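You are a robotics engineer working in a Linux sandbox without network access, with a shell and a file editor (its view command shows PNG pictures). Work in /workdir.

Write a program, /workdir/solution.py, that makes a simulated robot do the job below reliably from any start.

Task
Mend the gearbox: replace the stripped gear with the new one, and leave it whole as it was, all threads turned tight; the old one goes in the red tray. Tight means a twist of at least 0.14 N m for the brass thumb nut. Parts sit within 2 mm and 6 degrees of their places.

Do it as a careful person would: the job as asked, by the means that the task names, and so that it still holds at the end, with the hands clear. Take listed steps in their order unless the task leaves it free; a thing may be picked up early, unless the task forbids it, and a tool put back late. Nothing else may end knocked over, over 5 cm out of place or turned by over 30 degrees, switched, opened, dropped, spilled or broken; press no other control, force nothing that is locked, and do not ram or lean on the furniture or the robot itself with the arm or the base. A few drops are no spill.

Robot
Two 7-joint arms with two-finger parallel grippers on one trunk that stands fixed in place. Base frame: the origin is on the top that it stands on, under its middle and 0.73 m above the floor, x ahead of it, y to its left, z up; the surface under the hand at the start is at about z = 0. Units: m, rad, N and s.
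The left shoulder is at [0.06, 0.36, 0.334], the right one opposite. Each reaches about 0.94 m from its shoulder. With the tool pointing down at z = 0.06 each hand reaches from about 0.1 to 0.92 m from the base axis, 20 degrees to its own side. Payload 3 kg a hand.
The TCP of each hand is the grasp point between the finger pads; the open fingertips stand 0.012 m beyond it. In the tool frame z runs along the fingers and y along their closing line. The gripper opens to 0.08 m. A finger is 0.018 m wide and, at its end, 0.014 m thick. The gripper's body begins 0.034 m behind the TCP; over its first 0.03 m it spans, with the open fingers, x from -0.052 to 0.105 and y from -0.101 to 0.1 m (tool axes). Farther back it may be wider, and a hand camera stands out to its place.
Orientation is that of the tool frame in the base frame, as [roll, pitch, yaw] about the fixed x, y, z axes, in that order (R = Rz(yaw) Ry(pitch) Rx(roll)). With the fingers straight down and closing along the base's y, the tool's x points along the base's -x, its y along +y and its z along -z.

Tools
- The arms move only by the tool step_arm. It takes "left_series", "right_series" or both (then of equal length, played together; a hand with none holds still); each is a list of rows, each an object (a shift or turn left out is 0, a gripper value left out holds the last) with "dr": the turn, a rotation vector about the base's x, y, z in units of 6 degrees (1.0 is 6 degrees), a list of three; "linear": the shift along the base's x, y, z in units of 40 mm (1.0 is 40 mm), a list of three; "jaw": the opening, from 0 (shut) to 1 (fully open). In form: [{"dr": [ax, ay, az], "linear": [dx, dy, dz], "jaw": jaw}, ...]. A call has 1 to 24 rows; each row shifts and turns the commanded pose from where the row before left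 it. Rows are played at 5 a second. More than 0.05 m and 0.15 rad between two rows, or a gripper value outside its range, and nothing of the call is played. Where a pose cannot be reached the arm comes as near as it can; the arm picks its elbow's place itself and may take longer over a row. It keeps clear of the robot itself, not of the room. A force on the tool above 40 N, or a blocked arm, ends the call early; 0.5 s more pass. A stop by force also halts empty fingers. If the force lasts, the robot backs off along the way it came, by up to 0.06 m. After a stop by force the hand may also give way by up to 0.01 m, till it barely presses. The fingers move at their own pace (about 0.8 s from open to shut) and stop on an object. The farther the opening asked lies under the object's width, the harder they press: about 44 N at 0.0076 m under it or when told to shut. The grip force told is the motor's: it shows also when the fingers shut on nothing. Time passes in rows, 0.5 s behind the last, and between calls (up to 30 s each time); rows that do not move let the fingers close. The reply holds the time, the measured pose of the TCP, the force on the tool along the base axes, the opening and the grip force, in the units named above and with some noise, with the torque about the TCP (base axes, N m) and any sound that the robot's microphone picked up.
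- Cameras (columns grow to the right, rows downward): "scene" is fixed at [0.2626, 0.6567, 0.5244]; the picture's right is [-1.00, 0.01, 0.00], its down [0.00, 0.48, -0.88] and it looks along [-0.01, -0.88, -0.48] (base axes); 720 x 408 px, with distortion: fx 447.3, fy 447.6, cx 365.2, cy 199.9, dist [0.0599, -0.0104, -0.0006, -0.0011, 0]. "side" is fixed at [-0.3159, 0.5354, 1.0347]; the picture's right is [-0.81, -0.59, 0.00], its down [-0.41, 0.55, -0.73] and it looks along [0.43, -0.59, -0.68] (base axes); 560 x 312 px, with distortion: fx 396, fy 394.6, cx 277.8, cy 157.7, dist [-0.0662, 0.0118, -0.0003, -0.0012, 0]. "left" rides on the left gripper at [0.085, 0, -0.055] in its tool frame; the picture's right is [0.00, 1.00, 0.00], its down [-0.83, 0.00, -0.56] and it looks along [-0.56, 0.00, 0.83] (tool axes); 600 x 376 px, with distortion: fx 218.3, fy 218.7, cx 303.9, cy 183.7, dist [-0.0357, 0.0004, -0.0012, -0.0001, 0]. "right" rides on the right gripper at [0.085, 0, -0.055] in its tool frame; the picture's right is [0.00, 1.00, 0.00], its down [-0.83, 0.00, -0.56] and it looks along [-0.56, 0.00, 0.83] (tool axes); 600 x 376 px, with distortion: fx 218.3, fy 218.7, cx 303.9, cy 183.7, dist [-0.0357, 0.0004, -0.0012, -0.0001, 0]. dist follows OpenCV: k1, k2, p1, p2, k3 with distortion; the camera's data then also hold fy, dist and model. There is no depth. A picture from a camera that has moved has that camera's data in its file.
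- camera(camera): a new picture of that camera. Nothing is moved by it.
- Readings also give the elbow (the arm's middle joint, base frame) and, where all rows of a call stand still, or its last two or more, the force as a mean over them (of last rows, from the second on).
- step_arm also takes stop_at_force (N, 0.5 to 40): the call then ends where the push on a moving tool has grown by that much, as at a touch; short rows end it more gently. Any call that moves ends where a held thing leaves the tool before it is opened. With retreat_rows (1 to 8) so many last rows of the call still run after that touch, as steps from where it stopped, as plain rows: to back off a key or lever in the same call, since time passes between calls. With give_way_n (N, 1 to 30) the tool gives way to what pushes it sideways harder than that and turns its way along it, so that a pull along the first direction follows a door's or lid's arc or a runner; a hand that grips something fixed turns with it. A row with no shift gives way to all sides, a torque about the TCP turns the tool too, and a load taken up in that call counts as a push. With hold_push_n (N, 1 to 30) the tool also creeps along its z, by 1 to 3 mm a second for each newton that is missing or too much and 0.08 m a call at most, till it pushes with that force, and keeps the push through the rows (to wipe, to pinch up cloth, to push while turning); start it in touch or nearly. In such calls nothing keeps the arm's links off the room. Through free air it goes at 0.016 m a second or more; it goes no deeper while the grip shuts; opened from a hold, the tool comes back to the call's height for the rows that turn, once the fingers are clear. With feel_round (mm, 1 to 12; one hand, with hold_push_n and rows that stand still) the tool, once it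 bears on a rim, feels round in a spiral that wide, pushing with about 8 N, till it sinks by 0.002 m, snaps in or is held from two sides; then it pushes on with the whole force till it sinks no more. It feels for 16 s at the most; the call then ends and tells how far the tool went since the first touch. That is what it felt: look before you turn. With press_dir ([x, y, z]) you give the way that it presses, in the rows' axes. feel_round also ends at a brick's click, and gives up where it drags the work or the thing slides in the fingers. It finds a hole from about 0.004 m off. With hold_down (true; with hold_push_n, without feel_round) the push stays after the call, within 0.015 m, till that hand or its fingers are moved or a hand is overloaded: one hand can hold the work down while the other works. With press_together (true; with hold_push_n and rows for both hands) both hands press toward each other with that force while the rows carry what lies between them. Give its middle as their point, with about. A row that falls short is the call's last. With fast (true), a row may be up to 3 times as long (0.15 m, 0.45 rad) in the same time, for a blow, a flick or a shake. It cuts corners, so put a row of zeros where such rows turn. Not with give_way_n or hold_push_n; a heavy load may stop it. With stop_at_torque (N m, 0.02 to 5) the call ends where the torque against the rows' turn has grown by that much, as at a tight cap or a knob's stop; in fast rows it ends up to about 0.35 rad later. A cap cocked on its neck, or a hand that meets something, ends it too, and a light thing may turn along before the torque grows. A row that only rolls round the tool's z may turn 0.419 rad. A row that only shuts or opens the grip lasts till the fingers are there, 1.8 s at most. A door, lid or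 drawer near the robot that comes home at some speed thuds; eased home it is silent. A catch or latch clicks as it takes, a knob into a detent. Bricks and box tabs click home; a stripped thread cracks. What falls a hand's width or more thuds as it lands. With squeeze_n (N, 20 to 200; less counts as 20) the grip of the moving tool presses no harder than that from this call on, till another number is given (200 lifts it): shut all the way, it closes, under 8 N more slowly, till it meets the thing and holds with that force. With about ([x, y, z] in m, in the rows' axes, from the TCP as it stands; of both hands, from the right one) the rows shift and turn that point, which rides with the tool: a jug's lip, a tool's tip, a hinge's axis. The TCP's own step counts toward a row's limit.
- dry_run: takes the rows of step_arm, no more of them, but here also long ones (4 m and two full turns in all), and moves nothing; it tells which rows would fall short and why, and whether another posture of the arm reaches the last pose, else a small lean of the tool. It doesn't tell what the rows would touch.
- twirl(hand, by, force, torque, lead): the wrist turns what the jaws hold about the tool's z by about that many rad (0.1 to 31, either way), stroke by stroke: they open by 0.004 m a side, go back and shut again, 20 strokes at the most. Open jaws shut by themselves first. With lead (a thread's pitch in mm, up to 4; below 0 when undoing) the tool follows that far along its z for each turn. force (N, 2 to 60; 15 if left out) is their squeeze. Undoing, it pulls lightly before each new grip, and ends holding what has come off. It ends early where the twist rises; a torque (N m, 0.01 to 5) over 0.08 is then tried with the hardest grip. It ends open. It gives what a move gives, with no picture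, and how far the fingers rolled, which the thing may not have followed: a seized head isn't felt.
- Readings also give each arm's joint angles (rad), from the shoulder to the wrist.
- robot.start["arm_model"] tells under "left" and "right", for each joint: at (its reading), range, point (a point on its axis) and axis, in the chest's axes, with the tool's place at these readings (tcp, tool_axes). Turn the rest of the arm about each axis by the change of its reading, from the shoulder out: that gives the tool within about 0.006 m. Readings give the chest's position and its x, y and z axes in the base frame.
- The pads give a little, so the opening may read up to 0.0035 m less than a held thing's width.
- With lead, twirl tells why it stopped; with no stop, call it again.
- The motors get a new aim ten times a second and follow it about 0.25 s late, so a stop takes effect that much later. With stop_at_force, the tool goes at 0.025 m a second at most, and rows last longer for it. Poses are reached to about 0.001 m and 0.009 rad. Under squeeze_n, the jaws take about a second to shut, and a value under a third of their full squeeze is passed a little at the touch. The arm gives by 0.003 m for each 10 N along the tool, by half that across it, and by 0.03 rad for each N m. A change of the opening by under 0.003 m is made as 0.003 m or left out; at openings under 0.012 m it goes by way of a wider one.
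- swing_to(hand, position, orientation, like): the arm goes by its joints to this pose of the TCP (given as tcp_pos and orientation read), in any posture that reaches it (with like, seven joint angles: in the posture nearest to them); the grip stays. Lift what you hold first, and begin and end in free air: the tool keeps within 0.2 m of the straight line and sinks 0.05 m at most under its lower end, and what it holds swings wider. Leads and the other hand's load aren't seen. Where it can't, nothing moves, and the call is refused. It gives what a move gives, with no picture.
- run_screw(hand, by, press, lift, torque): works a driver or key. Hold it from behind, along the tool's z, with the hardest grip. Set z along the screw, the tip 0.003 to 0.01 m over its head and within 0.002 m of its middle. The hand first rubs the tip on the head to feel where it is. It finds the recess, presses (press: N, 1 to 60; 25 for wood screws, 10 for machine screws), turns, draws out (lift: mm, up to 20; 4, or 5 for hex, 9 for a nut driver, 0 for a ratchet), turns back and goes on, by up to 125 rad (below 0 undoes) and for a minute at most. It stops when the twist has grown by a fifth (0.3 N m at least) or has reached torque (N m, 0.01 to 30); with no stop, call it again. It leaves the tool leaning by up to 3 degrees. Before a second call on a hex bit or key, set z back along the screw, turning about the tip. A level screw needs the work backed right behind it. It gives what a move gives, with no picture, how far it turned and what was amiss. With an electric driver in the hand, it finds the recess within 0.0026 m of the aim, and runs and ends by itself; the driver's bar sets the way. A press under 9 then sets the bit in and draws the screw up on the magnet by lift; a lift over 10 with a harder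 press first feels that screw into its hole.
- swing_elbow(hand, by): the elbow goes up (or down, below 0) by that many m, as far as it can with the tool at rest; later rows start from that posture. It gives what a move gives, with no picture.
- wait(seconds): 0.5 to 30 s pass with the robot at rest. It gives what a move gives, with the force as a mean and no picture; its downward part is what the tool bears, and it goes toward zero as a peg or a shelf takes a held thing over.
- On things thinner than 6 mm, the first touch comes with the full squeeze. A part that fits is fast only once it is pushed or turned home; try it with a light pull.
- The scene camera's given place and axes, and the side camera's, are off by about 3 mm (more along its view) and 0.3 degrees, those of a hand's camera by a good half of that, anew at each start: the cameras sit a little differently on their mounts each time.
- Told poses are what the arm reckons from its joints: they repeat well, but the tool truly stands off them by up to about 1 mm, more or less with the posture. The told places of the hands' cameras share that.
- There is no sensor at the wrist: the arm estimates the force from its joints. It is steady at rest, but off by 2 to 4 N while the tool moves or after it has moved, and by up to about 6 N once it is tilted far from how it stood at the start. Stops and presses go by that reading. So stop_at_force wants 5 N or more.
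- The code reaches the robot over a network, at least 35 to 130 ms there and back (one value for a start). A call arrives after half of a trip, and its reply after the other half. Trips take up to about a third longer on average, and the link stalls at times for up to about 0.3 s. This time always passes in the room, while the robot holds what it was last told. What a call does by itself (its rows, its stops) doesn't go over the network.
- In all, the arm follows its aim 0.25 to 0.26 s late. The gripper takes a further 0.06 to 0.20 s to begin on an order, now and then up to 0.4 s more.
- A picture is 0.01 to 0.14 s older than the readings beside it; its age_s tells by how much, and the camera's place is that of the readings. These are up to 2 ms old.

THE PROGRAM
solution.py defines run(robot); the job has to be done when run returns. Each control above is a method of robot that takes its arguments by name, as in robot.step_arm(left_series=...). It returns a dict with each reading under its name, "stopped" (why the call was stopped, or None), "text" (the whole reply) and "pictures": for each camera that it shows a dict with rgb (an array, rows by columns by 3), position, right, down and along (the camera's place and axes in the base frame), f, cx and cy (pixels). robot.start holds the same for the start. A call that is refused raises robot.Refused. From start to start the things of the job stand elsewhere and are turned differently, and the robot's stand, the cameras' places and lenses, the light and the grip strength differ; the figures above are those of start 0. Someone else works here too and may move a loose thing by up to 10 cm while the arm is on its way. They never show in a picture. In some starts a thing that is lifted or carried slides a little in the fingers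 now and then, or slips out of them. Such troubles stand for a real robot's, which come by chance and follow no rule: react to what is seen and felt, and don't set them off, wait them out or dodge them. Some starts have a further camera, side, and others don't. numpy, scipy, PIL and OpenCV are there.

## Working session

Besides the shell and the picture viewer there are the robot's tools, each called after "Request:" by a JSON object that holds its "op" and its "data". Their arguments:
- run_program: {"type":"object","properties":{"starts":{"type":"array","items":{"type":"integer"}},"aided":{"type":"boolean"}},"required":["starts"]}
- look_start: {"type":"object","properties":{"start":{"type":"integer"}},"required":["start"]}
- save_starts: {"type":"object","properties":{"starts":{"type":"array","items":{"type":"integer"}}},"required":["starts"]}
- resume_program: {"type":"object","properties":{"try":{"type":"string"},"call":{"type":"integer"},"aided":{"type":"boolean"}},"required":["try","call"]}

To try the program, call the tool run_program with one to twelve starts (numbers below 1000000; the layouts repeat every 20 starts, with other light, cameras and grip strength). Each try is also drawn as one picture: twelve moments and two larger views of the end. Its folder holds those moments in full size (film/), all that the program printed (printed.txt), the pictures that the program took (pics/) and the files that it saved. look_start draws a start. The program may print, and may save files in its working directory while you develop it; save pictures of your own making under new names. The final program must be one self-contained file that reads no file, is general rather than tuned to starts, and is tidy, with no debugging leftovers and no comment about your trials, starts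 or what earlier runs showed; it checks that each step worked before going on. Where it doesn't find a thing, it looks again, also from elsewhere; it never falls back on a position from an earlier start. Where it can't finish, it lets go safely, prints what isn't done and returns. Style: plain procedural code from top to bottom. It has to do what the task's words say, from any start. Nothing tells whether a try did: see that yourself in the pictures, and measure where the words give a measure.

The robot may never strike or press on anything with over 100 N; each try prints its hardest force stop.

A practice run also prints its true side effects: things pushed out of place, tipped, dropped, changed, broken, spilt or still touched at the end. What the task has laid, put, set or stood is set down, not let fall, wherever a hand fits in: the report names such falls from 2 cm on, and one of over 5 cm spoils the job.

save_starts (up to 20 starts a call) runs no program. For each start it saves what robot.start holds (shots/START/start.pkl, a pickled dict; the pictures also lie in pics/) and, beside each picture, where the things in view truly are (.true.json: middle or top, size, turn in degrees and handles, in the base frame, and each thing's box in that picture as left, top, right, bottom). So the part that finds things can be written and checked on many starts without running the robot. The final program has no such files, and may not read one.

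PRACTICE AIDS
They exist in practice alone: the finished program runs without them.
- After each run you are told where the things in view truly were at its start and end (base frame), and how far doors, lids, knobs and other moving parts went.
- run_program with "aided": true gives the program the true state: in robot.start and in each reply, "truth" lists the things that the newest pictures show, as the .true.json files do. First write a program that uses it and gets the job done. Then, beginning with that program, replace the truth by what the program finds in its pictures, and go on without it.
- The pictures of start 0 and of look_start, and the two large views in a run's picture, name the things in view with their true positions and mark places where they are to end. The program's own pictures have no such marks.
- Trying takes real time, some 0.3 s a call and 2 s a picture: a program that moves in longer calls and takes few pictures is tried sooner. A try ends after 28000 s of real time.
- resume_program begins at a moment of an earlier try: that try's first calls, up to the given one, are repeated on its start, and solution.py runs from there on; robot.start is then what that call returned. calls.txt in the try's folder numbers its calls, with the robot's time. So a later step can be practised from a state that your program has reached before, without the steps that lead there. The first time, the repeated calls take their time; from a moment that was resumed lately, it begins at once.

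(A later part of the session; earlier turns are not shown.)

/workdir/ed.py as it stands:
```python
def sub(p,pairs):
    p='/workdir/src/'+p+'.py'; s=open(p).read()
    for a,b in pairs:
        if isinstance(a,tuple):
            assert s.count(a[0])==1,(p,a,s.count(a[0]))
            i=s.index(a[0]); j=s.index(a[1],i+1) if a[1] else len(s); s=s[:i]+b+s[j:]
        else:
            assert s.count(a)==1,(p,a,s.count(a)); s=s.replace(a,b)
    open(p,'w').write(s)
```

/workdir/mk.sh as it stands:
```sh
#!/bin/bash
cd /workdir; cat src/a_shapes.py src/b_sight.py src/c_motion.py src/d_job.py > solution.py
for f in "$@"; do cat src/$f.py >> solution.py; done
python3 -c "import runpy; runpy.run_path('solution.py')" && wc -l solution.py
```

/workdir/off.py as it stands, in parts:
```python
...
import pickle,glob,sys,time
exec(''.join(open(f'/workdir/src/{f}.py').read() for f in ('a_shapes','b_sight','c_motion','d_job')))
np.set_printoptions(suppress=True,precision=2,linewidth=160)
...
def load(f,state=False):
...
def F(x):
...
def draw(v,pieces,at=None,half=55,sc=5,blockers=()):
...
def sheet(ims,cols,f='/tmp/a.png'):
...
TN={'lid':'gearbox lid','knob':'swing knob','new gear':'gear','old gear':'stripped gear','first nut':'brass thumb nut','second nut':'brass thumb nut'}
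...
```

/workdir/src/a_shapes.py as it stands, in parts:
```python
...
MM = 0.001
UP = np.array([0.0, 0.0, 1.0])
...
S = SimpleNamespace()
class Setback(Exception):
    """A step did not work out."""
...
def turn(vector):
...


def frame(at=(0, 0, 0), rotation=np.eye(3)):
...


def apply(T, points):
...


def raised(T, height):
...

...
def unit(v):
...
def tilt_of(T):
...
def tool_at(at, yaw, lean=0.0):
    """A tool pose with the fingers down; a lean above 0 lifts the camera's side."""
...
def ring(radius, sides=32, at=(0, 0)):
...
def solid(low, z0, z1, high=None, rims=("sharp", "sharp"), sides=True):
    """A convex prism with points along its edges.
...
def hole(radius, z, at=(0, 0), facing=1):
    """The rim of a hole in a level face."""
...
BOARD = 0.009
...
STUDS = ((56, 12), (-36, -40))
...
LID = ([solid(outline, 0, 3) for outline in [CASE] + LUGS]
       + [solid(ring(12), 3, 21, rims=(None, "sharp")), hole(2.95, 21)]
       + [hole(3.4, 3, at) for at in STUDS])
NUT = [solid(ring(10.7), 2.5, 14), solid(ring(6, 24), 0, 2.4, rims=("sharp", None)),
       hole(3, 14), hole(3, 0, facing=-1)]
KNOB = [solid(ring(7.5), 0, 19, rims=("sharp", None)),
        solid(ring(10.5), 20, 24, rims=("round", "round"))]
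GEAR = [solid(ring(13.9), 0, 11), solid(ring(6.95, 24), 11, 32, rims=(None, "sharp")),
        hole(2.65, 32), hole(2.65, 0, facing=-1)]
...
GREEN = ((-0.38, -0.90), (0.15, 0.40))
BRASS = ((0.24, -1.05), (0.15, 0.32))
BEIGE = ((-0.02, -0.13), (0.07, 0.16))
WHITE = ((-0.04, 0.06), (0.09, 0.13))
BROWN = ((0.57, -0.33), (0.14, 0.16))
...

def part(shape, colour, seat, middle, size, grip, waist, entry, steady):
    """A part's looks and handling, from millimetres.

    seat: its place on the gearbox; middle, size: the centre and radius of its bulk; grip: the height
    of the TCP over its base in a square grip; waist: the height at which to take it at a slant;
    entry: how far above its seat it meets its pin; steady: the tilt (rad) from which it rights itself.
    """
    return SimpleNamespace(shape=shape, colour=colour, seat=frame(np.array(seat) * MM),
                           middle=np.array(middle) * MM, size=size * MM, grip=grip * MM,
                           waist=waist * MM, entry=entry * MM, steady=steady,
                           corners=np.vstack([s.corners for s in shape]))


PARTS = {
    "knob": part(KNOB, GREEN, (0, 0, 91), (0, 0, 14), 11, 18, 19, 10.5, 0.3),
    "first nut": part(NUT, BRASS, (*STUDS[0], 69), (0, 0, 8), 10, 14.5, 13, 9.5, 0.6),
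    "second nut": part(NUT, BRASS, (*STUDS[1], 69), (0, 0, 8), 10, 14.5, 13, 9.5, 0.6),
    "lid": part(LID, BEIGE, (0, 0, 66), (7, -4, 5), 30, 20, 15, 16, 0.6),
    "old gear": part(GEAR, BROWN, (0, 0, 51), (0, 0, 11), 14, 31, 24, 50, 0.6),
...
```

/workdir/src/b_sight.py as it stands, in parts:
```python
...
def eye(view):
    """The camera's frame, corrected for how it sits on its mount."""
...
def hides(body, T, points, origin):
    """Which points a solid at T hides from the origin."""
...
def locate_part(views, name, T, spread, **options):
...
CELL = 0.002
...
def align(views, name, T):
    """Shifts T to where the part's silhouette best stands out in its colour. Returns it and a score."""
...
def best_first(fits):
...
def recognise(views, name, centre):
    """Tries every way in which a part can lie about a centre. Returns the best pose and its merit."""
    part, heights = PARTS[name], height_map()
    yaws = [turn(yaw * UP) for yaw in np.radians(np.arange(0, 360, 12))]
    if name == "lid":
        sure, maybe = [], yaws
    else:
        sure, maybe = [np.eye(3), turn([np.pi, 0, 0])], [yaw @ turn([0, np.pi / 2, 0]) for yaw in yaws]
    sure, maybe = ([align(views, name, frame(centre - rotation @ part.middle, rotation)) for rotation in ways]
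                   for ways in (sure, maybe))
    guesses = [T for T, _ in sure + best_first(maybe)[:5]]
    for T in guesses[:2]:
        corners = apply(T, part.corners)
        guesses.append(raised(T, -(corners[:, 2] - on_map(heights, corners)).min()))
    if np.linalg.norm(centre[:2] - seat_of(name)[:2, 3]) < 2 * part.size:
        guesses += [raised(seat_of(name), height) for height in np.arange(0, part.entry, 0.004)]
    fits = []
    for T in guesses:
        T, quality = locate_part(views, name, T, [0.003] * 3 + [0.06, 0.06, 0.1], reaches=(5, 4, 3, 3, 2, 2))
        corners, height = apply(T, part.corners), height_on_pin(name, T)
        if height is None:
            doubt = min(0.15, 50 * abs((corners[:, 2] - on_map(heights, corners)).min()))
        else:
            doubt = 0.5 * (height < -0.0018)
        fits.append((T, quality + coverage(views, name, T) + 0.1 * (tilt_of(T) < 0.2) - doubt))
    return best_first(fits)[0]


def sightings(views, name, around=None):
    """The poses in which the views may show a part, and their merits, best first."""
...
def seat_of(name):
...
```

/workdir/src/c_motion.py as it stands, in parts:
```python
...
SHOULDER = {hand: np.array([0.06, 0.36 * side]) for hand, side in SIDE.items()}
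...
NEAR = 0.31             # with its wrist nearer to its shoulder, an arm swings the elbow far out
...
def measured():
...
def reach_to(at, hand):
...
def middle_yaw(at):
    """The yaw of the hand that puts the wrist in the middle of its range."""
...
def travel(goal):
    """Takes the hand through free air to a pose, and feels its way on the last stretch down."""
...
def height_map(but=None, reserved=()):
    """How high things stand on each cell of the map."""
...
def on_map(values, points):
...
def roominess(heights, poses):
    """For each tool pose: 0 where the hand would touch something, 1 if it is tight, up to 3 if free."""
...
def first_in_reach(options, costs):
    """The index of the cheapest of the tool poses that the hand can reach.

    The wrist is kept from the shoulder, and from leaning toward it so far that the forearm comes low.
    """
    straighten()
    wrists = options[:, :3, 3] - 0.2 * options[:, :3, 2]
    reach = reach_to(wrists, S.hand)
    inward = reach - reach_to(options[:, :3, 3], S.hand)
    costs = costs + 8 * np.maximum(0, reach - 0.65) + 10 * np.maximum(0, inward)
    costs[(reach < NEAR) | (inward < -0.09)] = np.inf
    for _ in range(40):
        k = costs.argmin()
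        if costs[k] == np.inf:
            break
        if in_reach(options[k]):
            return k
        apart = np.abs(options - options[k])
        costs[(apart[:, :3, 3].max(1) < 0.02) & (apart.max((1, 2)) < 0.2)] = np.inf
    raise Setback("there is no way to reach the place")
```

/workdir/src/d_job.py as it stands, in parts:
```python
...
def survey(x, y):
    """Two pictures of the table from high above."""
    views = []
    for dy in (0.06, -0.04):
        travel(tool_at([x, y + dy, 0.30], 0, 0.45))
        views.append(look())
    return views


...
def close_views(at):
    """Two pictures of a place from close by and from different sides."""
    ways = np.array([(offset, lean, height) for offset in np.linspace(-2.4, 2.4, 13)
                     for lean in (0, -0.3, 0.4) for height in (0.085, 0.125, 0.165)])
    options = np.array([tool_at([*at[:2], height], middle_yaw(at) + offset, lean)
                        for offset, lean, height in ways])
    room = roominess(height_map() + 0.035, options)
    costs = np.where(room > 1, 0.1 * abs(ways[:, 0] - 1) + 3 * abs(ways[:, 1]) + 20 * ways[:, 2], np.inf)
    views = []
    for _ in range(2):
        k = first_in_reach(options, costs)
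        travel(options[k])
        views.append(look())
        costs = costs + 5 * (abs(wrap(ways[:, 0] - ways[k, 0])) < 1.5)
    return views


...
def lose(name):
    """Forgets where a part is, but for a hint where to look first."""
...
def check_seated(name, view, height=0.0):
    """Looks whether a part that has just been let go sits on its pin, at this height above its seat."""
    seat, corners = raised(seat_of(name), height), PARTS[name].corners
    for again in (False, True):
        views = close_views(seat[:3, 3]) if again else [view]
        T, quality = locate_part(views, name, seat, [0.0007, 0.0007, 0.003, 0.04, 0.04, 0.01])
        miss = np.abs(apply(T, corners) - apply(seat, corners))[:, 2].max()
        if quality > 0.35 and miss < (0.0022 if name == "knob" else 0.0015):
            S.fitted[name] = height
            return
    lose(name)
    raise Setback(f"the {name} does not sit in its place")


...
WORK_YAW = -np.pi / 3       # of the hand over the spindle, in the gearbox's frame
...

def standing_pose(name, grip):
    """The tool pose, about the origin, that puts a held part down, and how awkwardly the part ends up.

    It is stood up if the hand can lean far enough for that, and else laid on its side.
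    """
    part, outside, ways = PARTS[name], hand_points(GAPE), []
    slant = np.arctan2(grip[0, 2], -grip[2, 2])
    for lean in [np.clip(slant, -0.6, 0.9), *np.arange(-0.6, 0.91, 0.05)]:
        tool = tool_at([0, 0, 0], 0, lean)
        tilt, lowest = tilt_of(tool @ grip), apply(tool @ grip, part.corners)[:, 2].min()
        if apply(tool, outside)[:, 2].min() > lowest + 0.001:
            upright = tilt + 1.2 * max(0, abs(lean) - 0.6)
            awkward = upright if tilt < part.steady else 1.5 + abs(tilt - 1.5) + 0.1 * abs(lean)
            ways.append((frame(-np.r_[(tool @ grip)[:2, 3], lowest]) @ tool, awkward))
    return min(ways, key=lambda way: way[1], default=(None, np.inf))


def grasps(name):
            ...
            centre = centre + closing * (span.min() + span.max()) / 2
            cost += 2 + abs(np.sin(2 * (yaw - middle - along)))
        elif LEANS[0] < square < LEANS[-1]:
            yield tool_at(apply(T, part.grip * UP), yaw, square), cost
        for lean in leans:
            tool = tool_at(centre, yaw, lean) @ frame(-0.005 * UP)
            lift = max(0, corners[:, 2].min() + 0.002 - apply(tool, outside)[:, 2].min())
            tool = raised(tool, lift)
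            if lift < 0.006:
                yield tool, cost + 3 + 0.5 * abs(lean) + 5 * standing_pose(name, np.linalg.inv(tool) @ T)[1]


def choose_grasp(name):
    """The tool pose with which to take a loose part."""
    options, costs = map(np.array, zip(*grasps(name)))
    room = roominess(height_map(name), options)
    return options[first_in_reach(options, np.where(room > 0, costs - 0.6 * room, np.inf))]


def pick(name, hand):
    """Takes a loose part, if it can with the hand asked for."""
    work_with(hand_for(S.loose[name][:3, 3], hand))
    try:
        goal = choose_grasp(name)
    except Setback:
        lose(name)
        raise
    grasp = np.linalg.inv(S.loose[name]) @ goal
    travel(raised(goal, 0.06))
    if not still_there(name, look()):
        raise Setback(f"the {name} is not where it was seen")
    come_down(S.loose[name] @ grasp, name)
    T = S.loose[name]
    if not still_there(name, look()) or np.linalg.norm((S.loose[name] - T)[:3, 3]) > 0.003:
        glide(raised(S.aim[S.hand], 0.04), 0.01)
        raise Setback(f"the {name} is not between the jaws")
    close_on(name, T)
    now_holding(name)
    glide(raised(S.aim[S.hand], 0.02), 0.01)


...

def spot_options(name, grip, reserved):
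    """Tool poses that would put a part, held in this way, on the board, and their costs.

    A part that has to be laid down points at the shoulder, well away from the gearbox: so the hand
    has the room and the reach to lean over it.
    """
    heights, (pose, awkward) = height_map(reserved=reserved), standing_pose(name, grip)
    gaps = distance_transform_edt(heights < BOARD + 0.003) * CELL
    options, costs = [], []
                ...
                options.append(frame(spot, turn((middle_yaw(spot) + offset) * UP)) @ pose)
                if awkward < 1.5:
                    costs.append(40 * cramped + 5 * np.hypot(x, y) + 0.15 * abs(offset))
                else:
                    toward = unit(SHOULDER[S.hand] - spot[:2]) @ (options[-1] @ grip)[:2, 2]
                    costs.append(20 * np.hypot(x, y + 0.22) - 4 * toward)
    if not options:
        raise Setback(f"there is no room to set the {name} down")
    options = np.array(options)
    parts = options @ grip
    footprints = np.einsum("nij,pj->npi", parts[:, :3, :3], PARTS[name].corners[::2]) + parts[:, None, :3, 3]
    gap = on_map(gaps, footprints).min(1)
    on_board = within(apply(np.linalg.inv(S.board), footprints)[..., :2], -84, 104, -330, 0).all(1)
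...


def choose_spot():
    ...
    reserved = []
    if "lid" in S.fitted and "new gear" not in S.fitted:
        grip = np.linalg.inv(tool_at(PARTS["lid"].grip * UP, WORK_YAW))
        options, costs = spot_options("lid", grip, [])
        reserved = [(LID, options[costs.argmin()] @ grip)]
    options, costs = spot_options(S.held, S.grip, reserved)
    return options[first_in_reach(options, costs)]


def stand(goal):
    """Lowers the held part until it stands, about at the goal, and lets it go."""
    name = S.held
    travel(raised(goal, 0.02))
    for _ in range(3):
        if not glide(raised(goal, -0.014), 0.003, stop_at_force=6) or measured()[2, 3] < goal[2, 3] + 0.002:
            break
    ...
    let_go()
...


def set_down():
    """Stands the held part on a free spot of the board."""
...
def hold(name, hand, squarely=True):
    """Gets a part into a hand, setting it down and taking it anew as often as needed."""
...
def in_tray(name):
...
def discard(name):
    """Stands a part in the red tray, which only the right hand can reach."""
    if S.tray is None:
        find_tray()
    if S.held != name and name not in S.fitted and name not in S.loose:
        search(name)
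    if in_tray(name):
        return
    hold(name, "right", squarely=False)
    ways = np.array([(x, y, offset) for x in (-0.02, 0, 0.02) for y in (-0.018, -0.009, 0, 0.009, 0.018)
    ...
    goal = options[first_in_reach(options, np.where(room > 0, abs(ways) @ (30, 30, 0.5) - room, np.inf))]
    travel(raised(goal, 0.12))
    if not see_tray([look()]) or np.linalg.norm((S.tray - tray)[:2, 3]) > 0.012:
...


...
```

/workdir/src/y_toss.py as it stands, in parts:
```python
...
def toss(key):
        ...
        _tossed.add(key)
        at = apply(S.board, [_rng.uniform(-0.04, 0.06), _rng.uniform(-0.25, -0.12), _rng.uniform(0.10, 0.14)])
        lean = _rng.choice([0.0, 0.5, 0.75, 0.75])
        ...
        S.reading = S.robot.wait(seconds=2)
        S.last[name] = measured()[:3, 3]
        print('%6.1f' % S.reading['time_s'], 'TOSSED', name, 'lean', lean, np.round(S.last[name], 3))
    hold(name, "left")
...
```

```bash
cd /workdir && cat > /tmp/nutfit.py <<'E'
exec(open('off.py').read())
import re
from scipy.optimize import minimize
sets=[]
for run,ns in (('030_start1',(18,19)),('030_start6',(18,19)),('030_start2',(18,19))):
    S.whites={'left':[],'right':[]}
    vs=[load(f'runs/{run}/v{n:03d}.pkl',True) for n in ns]
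    t=[t for v in vs+[load(f'runs/{run}/v020.pkl')] for t in v.truth if t['name']=='brass thumb nut' and t['centre'][2]<0.05][0]
    sets.append((vs,t,dict(mount=dict(S.mount),box=S.box,loose=dict(S.loose),fitted=dict(S.fitted))))
def nut(r,h,rc): return [solid(ring(r), h, 14), solid(ring(rc, 24), 0, h-0.1, rims=("sharp", None)), hole(3, 14), hole(3, 0, facing=-1)]
name='first nut'; ims=[]
best={}
for k,(vs,t,st) in enumerate(sets):
    for a,b in st.items(): setattr(S,a,b)
    PARTS[name].shape=nut(10.7,4,6.5); fits=[]
    for yaw in np.radians(np.arange(0,360,15)):
        R=turn(yaw*UP)@turn([0,np.radians(t['tilt']),0]); T=frame(np.array(t['centre'])-R@[0,0,0.007],R)
        fits.append(locate_part(vs,name,T,[0.002]*3+[0.1]*3,reaches=(5,4,3,2,2)))
    best[k]=best_first(fits)[0][0]; print(F(best[k]),best_first(fits)[0][1],t)
for h in (2.5,3,3.5,4,4.5,5):
    out=[]
    for rc in (5.5,6,6.5,7,7.5):
        qs=[]
        for k,(vs,t,st) in enumerate(sets):
            for a,b in st.items(): setattr(S,a,b)
            PARTS[name].shape=nut(10.7,h,rc)
            qs.append(locate_part(vs,name,best[k],[0.002]*3+[0.1]*3,reaches=(3,2,2))[1])
        out.append(np.mean(qs))
    print(h,np.array(out))
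for k,(vs,t,st) in enumerate(sets):
    for a,b in st.items(): setattr(S,a,b)
    sh=nut(10.7,4,6.5)
    for v in vs: ims.append(draw(v,[(sh,best[k])],t['centre'],half=25,sc=8))
sheet(ims,3)
E
python3 /tmp/nutfit.py
```

```text
<284.4 -241.8 14.7 y0.224 t0.840> 0.6764791 {'name': 'brass thumb nut', 'centre': [0.29, -0.241, 0.019], 'size': [0.022, 0.022, 0.014], 'yaw': -99.0, 'tilt': 47, 'foot_top_z': [0.003, 0.034]}
<266.3 -217.9 13.7 y0.732 t0.820> 0.7686463 {'name': 'brass thumb nut', 'centre': [0.271, -0.215, 0.019], 'size': [0.022, 0.022, 0.014], 'yaw': -70.0, 'tilt': 47, 'foot_top_z': [0.003, 0.034]}
<285.2 -356.2 24.0 y-0.691 t3.119> 0.7568194 {'name': 'brass thumb nut', 'centre': [0.286, -0.355, 0.016], 'size': [0.022, 0.022, 0.014], 'yaw': 40.0, 'tilt': 180, 'foot_top_z': [0.009, 0.023]}
2.5 [0.61 0.63 0.64 0.65 0.63]
3 [0.65 0.66 0.66 0.68 0.67]
3.5 [0.67 0.7  0.72 0.74 0.71]
4 [0.66 0.67 0.71 0.74 0.69]
4.5 [0.64 0.66 0.72 0.72 0.69]
5 [0.58 0.62 0.64 0.67 0.61]
```

View /tmp/a.png

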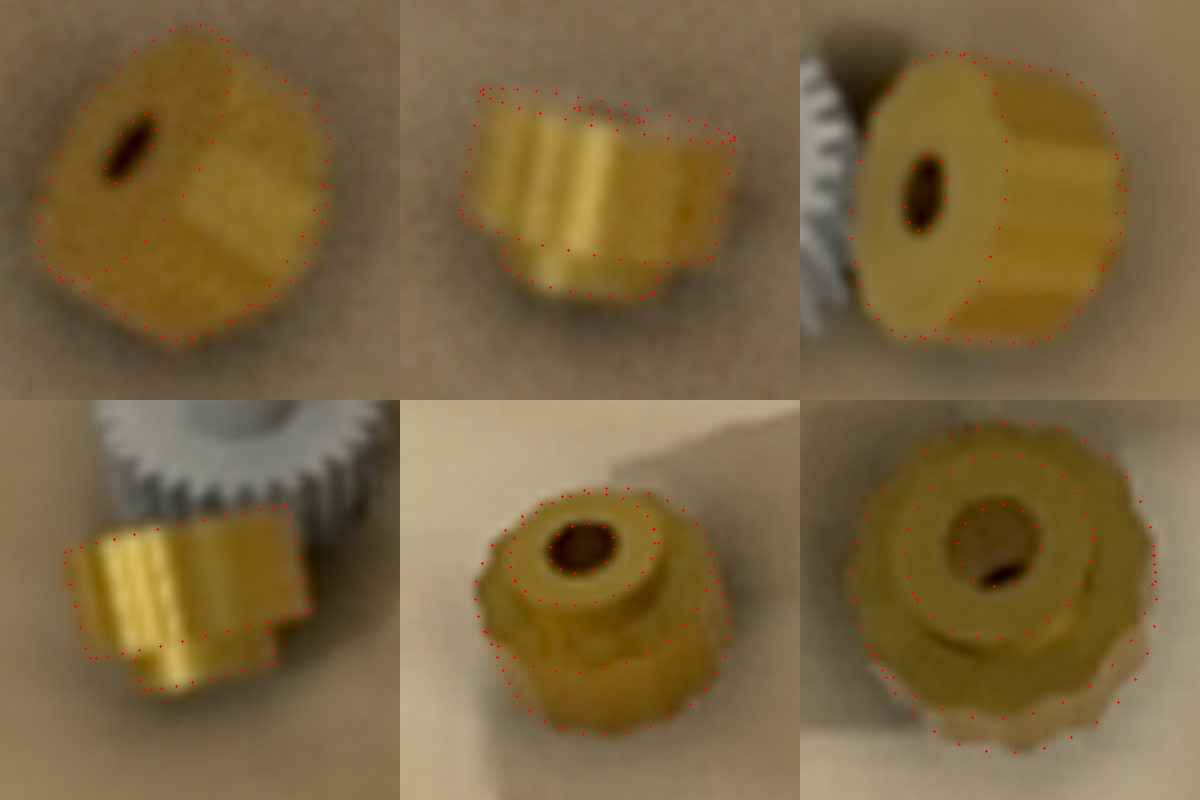

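```bash
cd /workdir && cat /tmp/rg.py; python3 - <<'E'
exec(open('/workdir/ed.py').read())
sub('a_shapes',[
('NUT = [solid(ring(10.7), 2.5, 14), solid(ring(6, 24), 0, 2.4, rims=("sharp", None)),','NUT = [solid(ring(10.7), 4, 14), solid(ring(7, 24), 0, 3.9, rims=("sharp", None)),'),
(('def part(shape, colour',None),'''def part(shape, colour, seat, middle, size, grip, waist, entry, steady, lying):
    """A part's looks and handling, from millimetres and radians.

    seat: its place on the gearbox; middle, size: the centre and radius of its bulk; grip: the height
    of the TCP over its base in a square grip; waist: the height at which to take it at a slant;
    entry: how far above its seat it meets its pin; steady: the tilt from which it rights itself;
    lying: the tilts at which it comes to rest on its side.
    """
    return SimpleNamespace(shape=shape, colour=colour, seat=frame(np.array(seat) * MM),
                           middle=np.array(middle) * MM, size=size * MM, grip=grip * MM,
                           waist=waist * MM, entry=entry * MM, steady=steady, lying=lying,
                           corners=np.vstack([s.corners for s in shape]))


PARTS = {
    "knob": part(KNOB, GREEN, (0, 0, 91), (0, 0, 14), 11, 18, 19, 10.5, 0.3, [1.45]),
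    "first nut": part(NUT, BRASS, (*STUDS[0], 69), (0, 0, 8), 10, 14.5, 13, 9.5, 0.55, [0.82, 1.57]),
    "second nut": part(NUT, BRASS, (*STUDS[1], 69), (0, 0, 8), 10, 14.5, 13, 9.5, 0.55, [0.82, 1.57]),
    "lid": part(LID, BEIGE, (0, 0, 66), (7, -4, 5), 30, 20, 15, 16, 0.6, []),
    "old gear": part(GEAR, BROWN, (0, 0, 51), (0, 0, 11), 14, 31, 24, 50, 0.6, [1.57, 1.89]),
    "new gear": part(GEAR, WHITE, (0, 0, 51), (0, 0, 11), 14, 31, 24, 50, 0.6, [1.57, 1.89]),
}

''')])
sub('b_sight',[
(('    if name == "lid":\n        sure, maybe = [], yaws','    if np.linalg.norm(centre[:2] - seat_of(name)'),
'''    if name == "lid":
        kinds = [yaws]
    else:
        kinds = [[np.eye(3)], [turn([np.pi, 0, 0])]] + [yaws @ turn([0, tilt, 0]) for tilt in part.lying]
    guesses = []
    for kind in kinds:
        aligned = best_first(align(views, name, frame(centre - way @ part.middle, way)) for way in kind)
        guesses += [T for T, _ in aligned[:5]]
    for T in guesses[:2]:
        corners = apply(T, part.corners)
        guesses.append(raised(T, -(corners[:, 2] - on_map(heights, corners)).min()))
''')])
E
cat > /tmp/rg2.py <<'E'
import sys,re
exec(open('/workdir/off.py').read())
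# every close inspection of the given runs: best hypothesis against the truth, and the runner-up of another kind
for d in sorted(sum((glob.glob('/workdir/runs/%s*'%r) for r in sys.argv[1:]),[])):
    S.whites={'left':[],'right':[]}
    txt=open(d+'/printed.txt').read(); done=set()
    for m in re.finditer(r'blobs \(#(\d+) #(\d+)\) ([a-z ]+) \[([-\d., ]+)\] ->',txt):
        vs=[load(d+'/v%03d.pkl'%int(n),True) for n in m.group(1,2)]; name=m.group(3); at=np.array(eval(m.group(4)))/1e3
        ts=[t for v in vs for t in v.truth if t['name']==TN[name] and 'centre' in t]
        ts=sorted(ts,key=lambda t:np.linalg.norm(np.array(t['centre'])[:2]-at[:2]))
        key=(name,str(ts[0]['centre']) if ts else None)
        if key in done: continue
        done.add(key)
        allf=[]; _b=best_first
        def bf(f):
            r=_b(f); allf.append(r); return r
        best_first=bf; t0=time.time(); fits=sightings(vs,name,at); t0=time.time()-t0; best_first=_b
        if not fits: print(d[-11:],m.group(1),name,'nothing',key); continue
        T,q=fits[0]; mine=[r for r in allf[:-1] if r and r[0][0] is T][0]
        other=[(q2,tilt_of(T2)) for T2,q2 in mine if abs(tilt_of(T2)-tilt_of(T))>0.3]
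        c=apply(T,{'lid':[0.010,-0.011,0.0105],'knob':[0,0,0.0128],'new gear':[0,0,0.016],'old gear':[0,0,0.016]}.get(name,[0,0,0.007]))
        print(d[-11:],m.group(1),name,'q %.2f tilt %.0f'%(q,np.degrees(tilt_of(T))),'true',ts[0]['tilt'] if ts else None,'err',(c-ts[0]['centre'])*1e3 if ts else None,'| next %.2f at %.0f'%(other[0][0],np.degrees(other[0][1])) if other else '','| other blob %.2f'%fits[1][1] if len(fits)>1 else '','%.1fs'%t0)
E
python3 /tmp/rg2.py 030 029 028 026
```

```text
import re,sys
exec(open('/workdir/off.py').read())
for d in sorted(sum((glob.glob('/workdir/runs/%s_*'%r) for r in sys.argv[1:]),[])):
    for l in open(d+'/printed.txt'):
        m=re.search(r' blobs \(#(\d+) #(\d+)\) ([a-z ]+) \[(.*?)\]',l)
        if not m: continue
        S.whites={'left':[],'right':[]}
        vs=[load(d+'/v%03d.pkl'%int(m.group(k)),True) for k in (1,2)]
        name=m.group(3); at=np.array(eval(m.group(4)))*1e-3
        t=time.time(); r=sightings(vs,name,at); t=time.time()-t
        tp=true_poses(vs[1],name)+true_poses(vs[0],name)
        if r and tp:
            T,q=r[0]; e=min(((T[:3,3]-P[:3,3])*1e3 for P,_ in tp),key=np.linalg.norm)
            print(d[-11:],m.group(1),name,F(T),'%.2f'%q,e,'next %.2f'%(r[1][1] if len(r)>1 else 0),'%.1fs'%t,flush=True)
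        else: print(d[-11:],m.group(1),name,[(F(T),round(q,2)) for T,q in r[:1]],len(tp))
/026_start4 2 knob q 1.64 tilt 84 true 81 err [-0.39  0.77  0.58] | next 0.95 at 2  1.1s
/026_start4 9 knob q 1.62 tilt 85 true 82 err [0.39 1.53 0.24] | next 1.07 at 178  1.1s
/028_start3 2 knob q 1.50 tilt 83 true 81 err [-0.74  0.57  0.48] | next 0.87 at 1  1.1s
/028_start3 7 knob q 1.55 tilt 85 true 83 err [-0.56  0.28  0.03] | next 0.92 at 1 | other blob 1.54 3.1s
/028_start3 14 knob q 1.53 tilt 83 true 81 err [0.11 0.4  0.57] | next 0.98 at 4  1.1s
/028_start3 26 knob q 1.72 tilt 2 true 0 err [-0.63  0.26 -0.57] | next 0.93 at 83 | other blob 0.95 2.9s
/029_start0 7 new gear q 1.60 tilt 1 true 0 err [-0.26  0.79  0.16] | next 1.13 at 175 | other blob 0.74 5.8s
029_start10 7 new gear q 1.68 tilt 1 true 0 err [-0.35 -0.61 -0.01] | next 1.06 at 108 | other blob 0.70 10.3s
029_start10 17 knob q 1.55 tilt 1 true 0 err [-0.56 -0.56 -1.35] | next 0.98 at 173  1.2s
029_start10 22 lid q 1.80 tilt 0 true 0 err [ 0.01 -0.76 -0.56]  | other blob 0.59 2.6s
029_start12 7 new gear q 1.73 tilt 1 true 0 err [-0.72  0.39  0.08] | next 1.06 at 178 | other blob 0.79 10.9s
029_start14 7 new gear q 1.66 tilt 1 true 0 err [-0.2   0.34 -0.08] | next 1.07 at 90 | other blob 0.85 10.1s
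029_start15 7 new gear q 1.48 tilt 2 true 0 err [-1.12  0.75  0.7 ] | next 0.97 at 179 | other blob 0.89 9.9s
029_start16 7 new gear q 1.69 tilt 1 true 0 err [0.83 0.59 0.11] | next 1.07 at 179 | other blob 0.82 10.0s
029_start17 7 new gear q 1.67 tilt 2 true 0 err [-0.08 -0.36  0.73] | next 1.07 at 177 | other blob 0.78 10.4s
029_start17 49 second nut q 1.63 tilt 2 true 0 err [0.07 0.27 0.35] | next 1.27 at 45  1.9s
029_start19 7 new gear q 1.70 tilt 1 true 0 err [-0.29 -0.6  -0.03] | next 1.08 at 176 | other blob 0.79 6.1s
/030_start1 7 new gear q 1.47 tilt 1 true 0 err [0.11 0.3  0.39] | next 0.97 at 106 | other blob 0.76 9.9s
/030_start1 18 first nut q 1.44 tilt 48 true 47 err [-0.29  0.02  0.33] | next 1.23 at 91 | other blob 0.91 4.0s
/030_start1 30 first nut q 0.70 tilt 47 true 0 err [ 24.17  -6.38 -31.07] | next 0.53 at 90 | other blob 0.44 5.7s
030_start14 7 new gear q 1.67 tilt 2 true 0 err [ 0.61  0.79 -0.09] | next 1.00 at 108 | other blob 0.84 10.0s
030_start14 18 first nut q 1.14 tilt 90 true 90 err [ 0.03  0.7  -0.4 ] | next 0.83 at 1 | other blob 0.81 5.2s
030_start14 46 first nut q 0.47 tilt 89 true 0 err [ 13.83 -27.43 -39.82] | next 0.46 at 0  5.2s
/030_start2 7 new gear q 1.76 tilt 1 true 0 err [-0.03 -0.22  0.13] | next 1.19 at 177 | other blob 0.76 9.6s
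/030_start2 18 first nut q 1.52 tilt 180 true 180 err [-0.56 -1.26  1.06] | next 1.43 at 1 | other blob 1.05 5.3s
/030_start2 33 knob q 1.53 tilt 3 true 0 err [ 0.39 -0.51 -0.23] | next 0.82 at 177  1.1s
/030_start2 64 new gear q 1.69 tilt 1 true 0 err [-0.49  0.05  0.48] | next 1.14 at 178 | other blob 0.73 10.4s
/030_start2 94 new gear q 1.68 tilt 1 true 0 err [-0.29 -0.19  0.41] | next 1.10 at 178 | other blob 0.74 10.1s
/030_start2 104 first nut q 1.51 tilt 180 true 180 err [-0.34 -0.76  0.84] | next 1.45 at 0  1.9s
/030_start2 109 first nut q 1.60 tilt 180 true 180 err [-0.41 -0.93  0.24] | next 1.49 at 0  1.9s
/030_start2 119 knob q 1.52 tilt 178 true 180 err [-0.23 -0.53 -0.43] | next 1.16 at 1  1.1s
/030_start6 7 new gear q 1.68 tilt 0 true 0 err [-0.77 -0.06 -0.29] | next 1.02 at 108 | other blob 0.89 8.0s
/030_start6 18 first nut q 1.56 tilt 47 true 47 err [-0.63  0.17 -0.53] | next 1.21 at 2  2.0s
/030_start6 28 first nut q 0.59 tilt 90 true 0 err [ 18.03 -27.02 -45.67] | next 0.43 at 0 | other blob 0.23 6.6s
```

```bash
cd /workdir && python3 - <<'E'
exec(open('/workdir/ed.py').read())
sub('b_sight',[
('''            doubt = min(0.15, 50 * abs((corners[:, 2] - on_map(heights, corners)).min()))
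''','''            gap = (corners[:, 2] - on_map(heights, corners)).min()
            doubt = min(50 * abs(gap), 0.15 if gap > 0 else 0.25)
'''),
('0.1 * (tilt_of(T) < 0.2) - doubt','0.1 * (abs(T[2, 2]) > 0.98) - doubt'),
])
sub('c_motion',[
('''        S.last[name] = measured()[:3, 3]
''','''        S.last[name] = np.r_[measured()[:2, 3], 0.02]
'''),
('''    """The index of the cheapest of the tool poses that the hand can reach.
''','''    """The index of the cheapest of the tool poses that the hand can reach, or None.
'''),
('''        costs[(apart[:, :3, 3].max(1) < 0.02) & (apart.max((1, 2)) < 0.2)] = np.inf
    raise Setback("there is no way to reach the place")
''','''        costs[(apart[:, :3, 3].max(1) < 0.035) & (apart.max((1, 2)) < 0.19)] = np.inf
    return None
'''),
])
sub('d_job',[
('''    """Two pictures of a place from close by and from different sides."""
''','''    """Two pictures of a place from close by, from different sides and, if it can be, past the gearbox."""
'''),
('''    views = []
    for _ in range(2):
        k = first_in_reach(options, costs)
        travel(options[k])
''','''    cameras, views = (options @ [0.085, 0, -0.055, 1])[:, :3], []
    for point in at + np.column_stack([ring(0.012, 4), np.zeros(4)]):
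        costs = costs + 2 * np.any([hides(body, S.box @ T, cameras, point)
                                    for shape, T in gearbox() for body in shape], 0)
    for _ in range(2):
        k = first_in_reach(options, costs)
        if k is None:
            raise Setback("there is no way to look at the place")
        travel(options[k])
'''),
('views = close_views(seat[:3, 3]) if again else [view]','views = close_views(apply(seat, corners[:, 2].max() * UP)) if again else [view]'),
(('def standing_pose(name, grip):','    part, outside, ways ='),'''def standing_poses(name, grip):
    """Tool poses, about the origin, that put a held part down, each with how awkward it is; best first.

    The part is stood up if the hand can lean far enough for that, and else laid on its side.
    """
'''),
('    return min(ways, key=lambda way: way[1], default=(None, np.inf))','    return sorted(ways, key=lambda way: way[1])'),
('''            if lift < 0.006:
                yield tool, cost + 3 + 0.5 * abs(lean) + 5 * standing_pose(name, np.linalg.inv(tool) @ T)[1]
''','''            for _, awkward in standing_poses(name, np.linalg.inv(tool) @ T)[:1] if lift < 0.006 else ():
                yield tool, cost + 3 + 0.5 * abs(lean) + 5 * awkward
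'''),
('''    return options[first_in_reach(options, np.where(room > 0, costs - 0.6 * room, np.inf))]
''','''    k = first_in_reach(options, np.where(room > 0, costs - 0.6 * room, np.inf))
    if k is None:
        lose(name)
        raise Setback(f"the hand cannot get at the {name}")
    return options[k]
'''),
('''    try:
        goal = choose_grasp(name)
    except Setback:
        lose(name)
        raise
''','''    goal = choose_grasp(name)
'''),
(('def spot_options(name, grip, reserved):','    options = np.array(options)\n'),
'''def spot_options(name, grip, pose, reserved):
    """Tool poses that would put a part, held in this way and with this pose, on the board; and their costs.

    A part that is held at a slant goes well away from the gearbox, so that there is room for a better
    grip. If it has to be laid down, it points at the shoulder, so that the hand can lean over it.
    """
    heights = height_map(reserved=reserved)
    gaps = distance_transform_edt(heights < BOARD + 0.003) * CELL
    slanted, laid = grip[2, 2] > -0.99, tilt_of(pose @ grip) > PARTS[name].steady
    options, costs = [], []
    for x in np.arange(-0.065, 0.09, 0.015):
        for y in np.arange(-0.315, -0.09, 0.015):
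            spot = apply(S.board, [x, y, BOARD])
            if on_map(gaps, spot) < 0.028:
                continue
            cost = 20 * np.hypot(x, y + 0.22) if slanted else 5 * np.hypot(x, y)
            cost += 40 * max(0, (NEAR + 0.03 if name == "old gear" else 0.23) - reach_to(spot, "right"))
            for offset in np.linspace(-2.5, 2.5, 19):
                options.append(frame(spot, turn((middle_yaw(spot) + offset) * UP)) @ pose)
                toward = unit(SHOULDER[S.hand] - spot[:2]) @ (options[-1] @ grip)[:2, 2]
                costs.append(cost - 4 * toward if laid else cost + 0.15 * abs(offset))
    if not options:
        raise Setback(f"there is no room to set the {name} down")
'''),
(('''        grip = np.linalg.inv(tool_at(PARTS["lid"].grip * UP, WORK_YAW))''','def stand(goal):'),
'''        grip = np.linalg.inv(tool_at(PARTS["lid"].grip * UP, WORK_YAW))
        options, costs = spot_options("lid", grip, standing_poses("lid", grip)[0][0], [])
        reserved = [(LID, options[costs.argmin()] @ grip)]
    for pose, _ in standing_poses(S.held, S.grip)[::3]:
        options, costs = spot_options(S.held, S.grip, pose, reserved)
        k = first_in_reach(options, costs)
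        if k is not None:
            return options[k]
    raise Setback(f"there is no way to set the {S.held} down")


'''),
(('''    if in_tray(name):
        return
    hold(name, "right", squarely=False)''','    travel(raised(goal, 0.12))'),
'''    fell_in = in_tray(name)
    try:
        hold(name, "right", squarely=False)
    except Setback:
        if fell_in and not S.held:
            return
        raise
    ways = np.array([(x, y, offset) for x in (-0.02, 0, 0.02) for y in (-0.018, -0.009, 0, 0.009, 0.018)
                     for offset in np.linspace(-2.4, 2.4, 25)])
    tray, pose = S.tray, min((pose for pose, _ in standing_poses(name, S.grip)), key=lambda T: T[2, 2])
    options = np.array([frame(apply(tray, [x, y, 0.013]), turn((middle_yaw(tray[:3, 3]) + offset) * UP)) @ pose
                        for x, y, offset in ways])
    room = roominess(height_map(), options)
    k = first_in_reach(options, np.where(room > 0, abs(ways) @ (30, 30, 0.5) - room, np.inf))
    if k is None:
        set_down()
        raise Setback(f"the hand cannot get into the tray with the {name}")
    goal = options[k]
'''),
('''    """Stands a part in the red tray, which only the right hand can reach."""''',
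'''    """Stands a part in the red tray, which only the right hand can reach.

    If the part has fallen in, it is taken up and set down properly, provided the hand can get at it.
    """'''),
])
E
grep -n "standing_pose\b\|first_in_reach" src/*.py; python3 /tmp/rg2.py 030_start2 | grep nut; sed -i 's/S.last\[name\] = measured()\[:3, 3\]/S.last[name] = np.r_[measured()[:2, 3], 0.02]/; s/_rng.uniform(-0.25, -0.12)/_rng.uniform(-0.26, -0.16)/' src/y_toss.py
python3 - <<'E'
s=open('/workdir/src/y_toss.py').read()
s+='''_persist0 = persist
def persist(step, *a):
    if step is not toss: return _persist0(step, *a)
    for _ in range(4):
        try:
            step(*a); return True
        except (Setback, S.robot.Refused) as reason:
            print(f"Setback: {reason}.")
    print('GAVE UP', a)
    return not S.held
'''
open('/workdir/src/y_toss.py','w').write(s)
E
./mk.sh y_toss z_debug
```

```text
src/c_motion.py:246:def first_in_reach(options, costs):
src/d_job.py:96:        k = first_in_reach(options, costs)
src/d_job.py:281:    k = first_in_reach(options, np.where(room > 0, costs - 0.6 * room, np.inf))
src/d_job.py:375:        k = first_in_reach(options, costs)
src/d_job.py:666:    k = first_in_reach(options, np.where(room > 0, abs(ways) @ (30, 30, 0.5) - room, np.inf))
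/030_start2 18 first nut q 1.62 tilt 180 true 180 err [-0.56 -1.26  1.06] | next 1.41 at 1 | other blob 1.03 6.1s
/030_start2 104 first nut q 1.61 tilt 180 true 180 err [-0.34 -0.76  0.84] | next 1.42 at 0  1.8s
/030_start2 109 first nut q 1.70 tilt 180 true 180 err [-0.41 -0.93  0.24] | next 1.43 at 0  2.1s
1679 solution.py
```

Request:
{"op": "run_program", "data": {"starts": [1,2,6,14], "aided": true}}

```text
start 1: the program ran to its end; ended at 1820 s after 1258 calls; force stops 0; side effects: none; picture: runs/031_start1/film.png
truly, at the start (base frame, m): gear middle [0.152, -0.224, 0.016], turned 31.0 degrees; gearbox lid middle [0.263, -0.064, 0.076], turned -90.0 degrees; brass thumb nut middle [0.309, -0.041, 0.076], turned -90.0 degrees; brass thumb nut middle [0.217, -0.093, 0.076], turned -90.0 degrees; swing knob middle [0.253, -0.053, 0.104], turned -90.0 degrees; scrap top [0.263, 0.202, 0.013], turned -90.0 degrees; yellow t-shirt middle [0.479, -0.453, 0.035], its own corners (two of the hem, then the upper outer ends) [[0.56, -0.457, 0.002], [0.484, -0.476, 0.001], [0.463, -0.355, 0.001], [0.54, -0.526, 0.003]], the middle of its top edge [0.388, -0.4, 0.002], 17% lying open; blue shorts middle [0.502, 0.333, 0.033], its own corners (two of the hem, then the upper outer ends) [[0.554, 0.324, 0.001], [0.549, 0.441, 0.001], [0.441, 0.456, 0.003], [0.414, 0.306, 0.003]], the middle of its top edge [0.485, 0.411, 0.001], 18% lying open; gearbox leaflet middle [0.501, -0.069, 0.133], turned -97.0 degrees
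truly, at the end (base frame, m): gear middle [0.115, -0.282, 0.011], turned -81.0 degrees; gearbox lid middle [0.278, -0.047, 0.077], turned -83.0 degrees; brass thumb nut middle [0.339, -0.172, 0.016], turned -18.0 degrees; brass thumb nut middle [0.236, -0.081, 0.076], turned -83.0 degrees; swing knob middle [0.294, -0.324, 0.022], turned -45.0 degrees; scrap top [0.263, 0.202, 0.013], turned -90.0 degrees
r [312.0, 76.0, 32.0] -> (<308.6 72.2 132.9 y3.136 t0.010v> 0.4266)
1805.3 .   recognise new gear [368.0, -40.0, 112.0] -> (<381.3 -33.9 85.1 y-0.001 t0.014> 0.6805)
1805.3 .   recognise new gear [128.0, -284.0, 8.0] -> (<125.4 -277.2 30.7 y3.141 t0.047v> 0.7377)
Setback: the new gear was not found.
GAVE UP ('new gear#1',)
The gearbox is mended, and the old gear is in the red tray.
1805.3  ===== <lambda>
1805.3  ===== w
1805.3  rest
1817.5 . swing True [1.07, 0.159, -0.042, 1.941, 0.401, 1.309, 0.867] -> [0.695, -0.461, 0.017, 2.545, 0.009, 1.054, 0.707]
1819.6 . swing True [0.695, -0.461, 0.017, 2.545, 0.009, 1.054, 0.707] -> [-0.068, -0.335, 0.052, 1.841, 0.019, 1.634, -0.016]

start 2: the program ran to its end; ended at 1327 s after 2076 calls; force stops 0; side effects: none; picture: runs/031_start2/film.png
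truly, at the start (base frame, m): gear middle [0.225, -0.21, 0.025], turned 159.0 degrees; gearbox lid middle [0.263, -0.114, 0.076], turned -90.0 degrees; brass thumb nut middle [0.309, -0.091, 0.076], turned -90.0 degrees; brass thumb nut middle [0.217, -0.143, 0.076], turned -90.0 degrees; swing knob middle [0.253, -0.103, 0.104], turned -90.0 degrees; scrap top [0.263, 0.152, 0.013], turned -90.0 degrees; yellow t-shirt middle [0.479, -0.503, 0.035], its own corners (two of the hem, then the upper outer ends) [[0.56, -0.508, 0.002], [0.484, -0.526, 0.001], [0.463, -0.405, 0.001], [0.54, -0.576, 0.003]], the middle of its top edge [0.387, -0.45, 0.002], 17% lying open; gearbox leaflet middle [0.521, -0.081, 0.133], turned -90.0 degrees; blue shorts middle [0.502, 0.283, 0.033], its own corners (two of the hem, then the upper outer ends) [[0.554, 0.274, 0.001], [0.549, 0.391, 0.001], [0.441, 0.405, 0.003], [0.414, 0.256, 0.003]], the middle of its top edge [0.486, 0.361, 0.001], 18% lying open; motor on its stand middle [0.26, -0.049, 0.061], turned -90.0 degrees; red tray middle [0.263, 0.152, 0.02], turned -90.0 degrees
truly, at the end (base frame, m): gear middle [0.293, -0.374, 0.025], turned 3.0 degrees; gearbox lid middle [0.263, -0.114, 0.077], turned -90.0 degrees; brass thumb nut middle [0.251, -0.496, 0.01], turned -97.0 degrees; brass thumb nut middle [0.217, -0.143, 0.076], turned -90.0 degrees; swing knob middle [0.338, -0.209, 0.022], turned 151.0 degrees; scrap top [0.263, 0.152, 0.013], turned -90.0 degrees
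  play 2 <292.4 -373.8 74.8 y-2.049 t0.004v> lag 0.0 F [0.3, -1.1, 0.6] M 0.05 w 37.7 0.1
1320.4 .. look 138 <292.4 -373.8 74.8 y-2.049 t0.004v> w 37.7  gear[293, -374, 25] y3.0 t0
1320.4 ...   fit <292.9 -374.2 9.3 y-2.710 t0.000> -> (<293.0 -374.7 9.4 y-2.712 t0.000> 0.5705) 
1320.4 .. still_there new gear #138 -> True 
The gearbox is mended, and the old gear is in the red tray.
1320.4  ===== <lambda>
1320.4  ===== w
1320.4  rest
1325.2 . swing True [1.131, 0.866, 0.222, 1.061, -0.175, 1.232, -0.714] -> [0.035, -0.565, 0.623, 2.531, 0.356, 1.112, 0.415]
1327.2 . swing True [0.035, -0.565, 0.623, 2.531, 0.356, 1.112, 0.415] -> [-0.08, -0.335, 0.063, 1.841, 0.023, 1.632, -0.023]

start 6: the program ran to its end; ended at 1073 s after 681 calls; force stops 0; side effects: none; picture: runs/031_start6/film.png
truly, at the start (base frame, m): gear middle [0.298, -0.208, 0.025], turned -139.0 degrees; gearbox lid middle [0.263, 0.036, 0.076], turned -90.0 degrees; brass thumb nut middle [0.309, 0.059, 0.076], turned -90.0 degrees; brass thumb nut middle [0.217, 0.007, 0.076], turned -90.0 degrees; swing knob middle [0.253, 0.047, 0.104], turned -90.0 degrees; scrap top [0.263, 0.302, 0.013], turned -90.0 degrees; blue shorts middle [0.502, 0.433, 0.033], its own corners (two of the hem, then the upper outer ends) [[0.554, 0.424, 0.001], [0.549, 0.541, 0.001], [0.441, 0.555, 0.003], [0.414, 0.406, 0.003]], the middle of its top edge [0.486, 0.511, 0.001], 18% lying open; gearbox leaflet middle [0.517, 0.083, 0.133], turned -93.0 degrees; red tray middle [0.263, 0.302, 0.02], turned -90.0 degrees; motor on its stand middle [0.26, 0.101, 0.061], turned -90.0 degrees; yellow t-shirt middle [0.479, -0.353, 0.035], its own corners (two of the hem, then the upper outer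 ends) [[0.56, -0.358, 0.002], [0.484, -0.376, 0.001], [0.463, -0.255, 0.001], [0.54, -0.426, 0.003]], the middle of its top edge [0.387, -0.3, 0.002], 17% lying open; repair board middle [0.263, 0.042, 0.005], turned -90.0 degrees
truly, at the end (base frame, m): gear middle [0.292, -0.178, 0.025], turned -103.0 degrees; gearbox lid middle [0.263, 0.036, 0.077], turned -90.0 degrees; brass thumb nut middle [0.262, -0.255, 0.016], turned -49.0 degrees; brass thumb nut middle [0.217, 0.007, 0.076], turned -90.0 degrees; swing knob middle [0.294, -0.104, 0.022], turned -62.0 degrees; scrap top [0.263, 0.302, 0.013], turned -90.0 degrees
play 2 <291.5 -177.5 75.3 y-1.946 t0.005v> lag 0.1 F [-0.1, 1.1, -0.2] M -0.12 w 37.9 0.1
1066.2 .. look 136 <291.5 -177.5 75.3 y-1.946 t0.005v> w 37.9  gear[292, -178, 25] y-103.0 t0
1066.2 ...   fit <292.2 -178.4 9.0 y0.012 t0.000> -> (<291.7 -178.4 9.0 y0.014 t0.000> 0.5368) 
1066.2 .. still_there new gear #136 -> True 
The gearbox is mended, and the old gear is in the red tray.
1066.2  ===== <lambda>
1066.2  ===== w
1066.2  rest
1070.5 . swing True [0.846, 0.255, 0.33, 2.053, -0.113, 0.855, -0.705] -> [0.686, -0.459, 0.026, 2.545, 0.014, 1.056, 0.705]
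1072.5 . swing True [0.686, -0.459, 0.026, 2.545, 0.014, 1.056, 0.705] -> [-0.079, -0.335, 0.059, 1.84, 0.023, 1.637, -0.021]

start 14: the program ran to its end; ended at 703 s after 437 calls; force stops 0; side effects: none; picture: runs/031_start14/film.png
truly, at the start (base frame, m): gear middle [0.193, -0.184, 0.025], turned -115.0 degrees; gearbox lid middle [0.263, -0.014, 0.076], turned -90.0 degrees; brass thumb nut middle [0.309, 0.009, 0.076], turned -90.0 degrees; brass thumb nut middle [0.217, -0.043, 0.076], turned -90.0 degrees; swing knob middle [0.253, -0.003, 0.104], turned -90.0 degrees; scrap top [0.263, 0.252, 0.013], turned -90.0 degrees; gearbox leaflet middle [0.502, -0.063, 0.133], turned -84.0 degrees; yellow t-shirt middle [0.479, -0.403, 0.035], its own corners (two of the hem, then the upper outer ends) [[0.56, -0.407, 0.002], [0.484, -0.426, 0.001], [0.463, -0.305, 0.001], [0.54, -0.476, 0.003]], the middle of its top edge [0.388, -0.35, 0.002], 17% lying open; motor on its stand middle [0.26, 0.051, 0.061], turned -90.0 degrees; blue shorts middle [0.502, 0.383, 0.033], its own corners (two of the hem, then the upper outer ends) [[0.554, 0.374, 0.001], [0.549, 0.491, 0.001], [0.441, 0.506, 0.003], [0.414, 0.356, 0.003]], the middle of its top edge [0.485, 0.461, 0.001], 18% lying open; red tray middle [0.263, 0.252, 0.02], turned -90.0 degrees
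truly, at the end (base frame, m): gear middle [0.187, -0.153, 0.025], turned -19.0 degrees; gearbox lid middle [0.263, -0.014, 0.077], turned -90.0 degrees; brass thumb nut middle [0.323, -0.123, 0.016], turned 90.0 degrees; brass thumb nut middle [0.218, -0.043, 0.076], turned -90.0 degrees; swing knob middle [0.248, -0.122, 0.022], turned -66.0 degrees; scrap top [0.263, 0.252, 0.013], turned -90.0 degrees
  play 2 <188.6 -151.9 74.4 y-2.392 t0.004v> lag -0.4 F [-0.5, 0.2, -1.6] M 0.05 w 37.6 0.0
 696.3 .. look 84 <188.6 -151.9 74.4 y-2.392 t0.004v> w 37.6  gear[187, -153, 25] y-19.0 t0
 696.3 ...   fit <188.6 -153.0 8.4 y-0.425 t0.000> -> (<187.7 -153.4 8.5 y-0.427 t0.000> 0.6331) 
 696.3 .. still_there new gear #84 -> True 
The gearbox is mended, and the old gear is in the red tray.
 696.3  ===== <lambda>
 696.3  ===== w
 696.3  rest
 700.9 . swing True [1.061, 0.091, 0.264, 2.271, -0.037, 0.778, -1.04] -> [0.682, -0.459, 0.03, 2.543, 0.017, 1.058, 0.705]
 703.0 . swing True [0.682, -0.459, 0.03, 2.543, 0.017, 1.058, 0.705] -> [-0.073, -0.333, 0.058, 1.836, 0.019, 1.639, -0.016]
```

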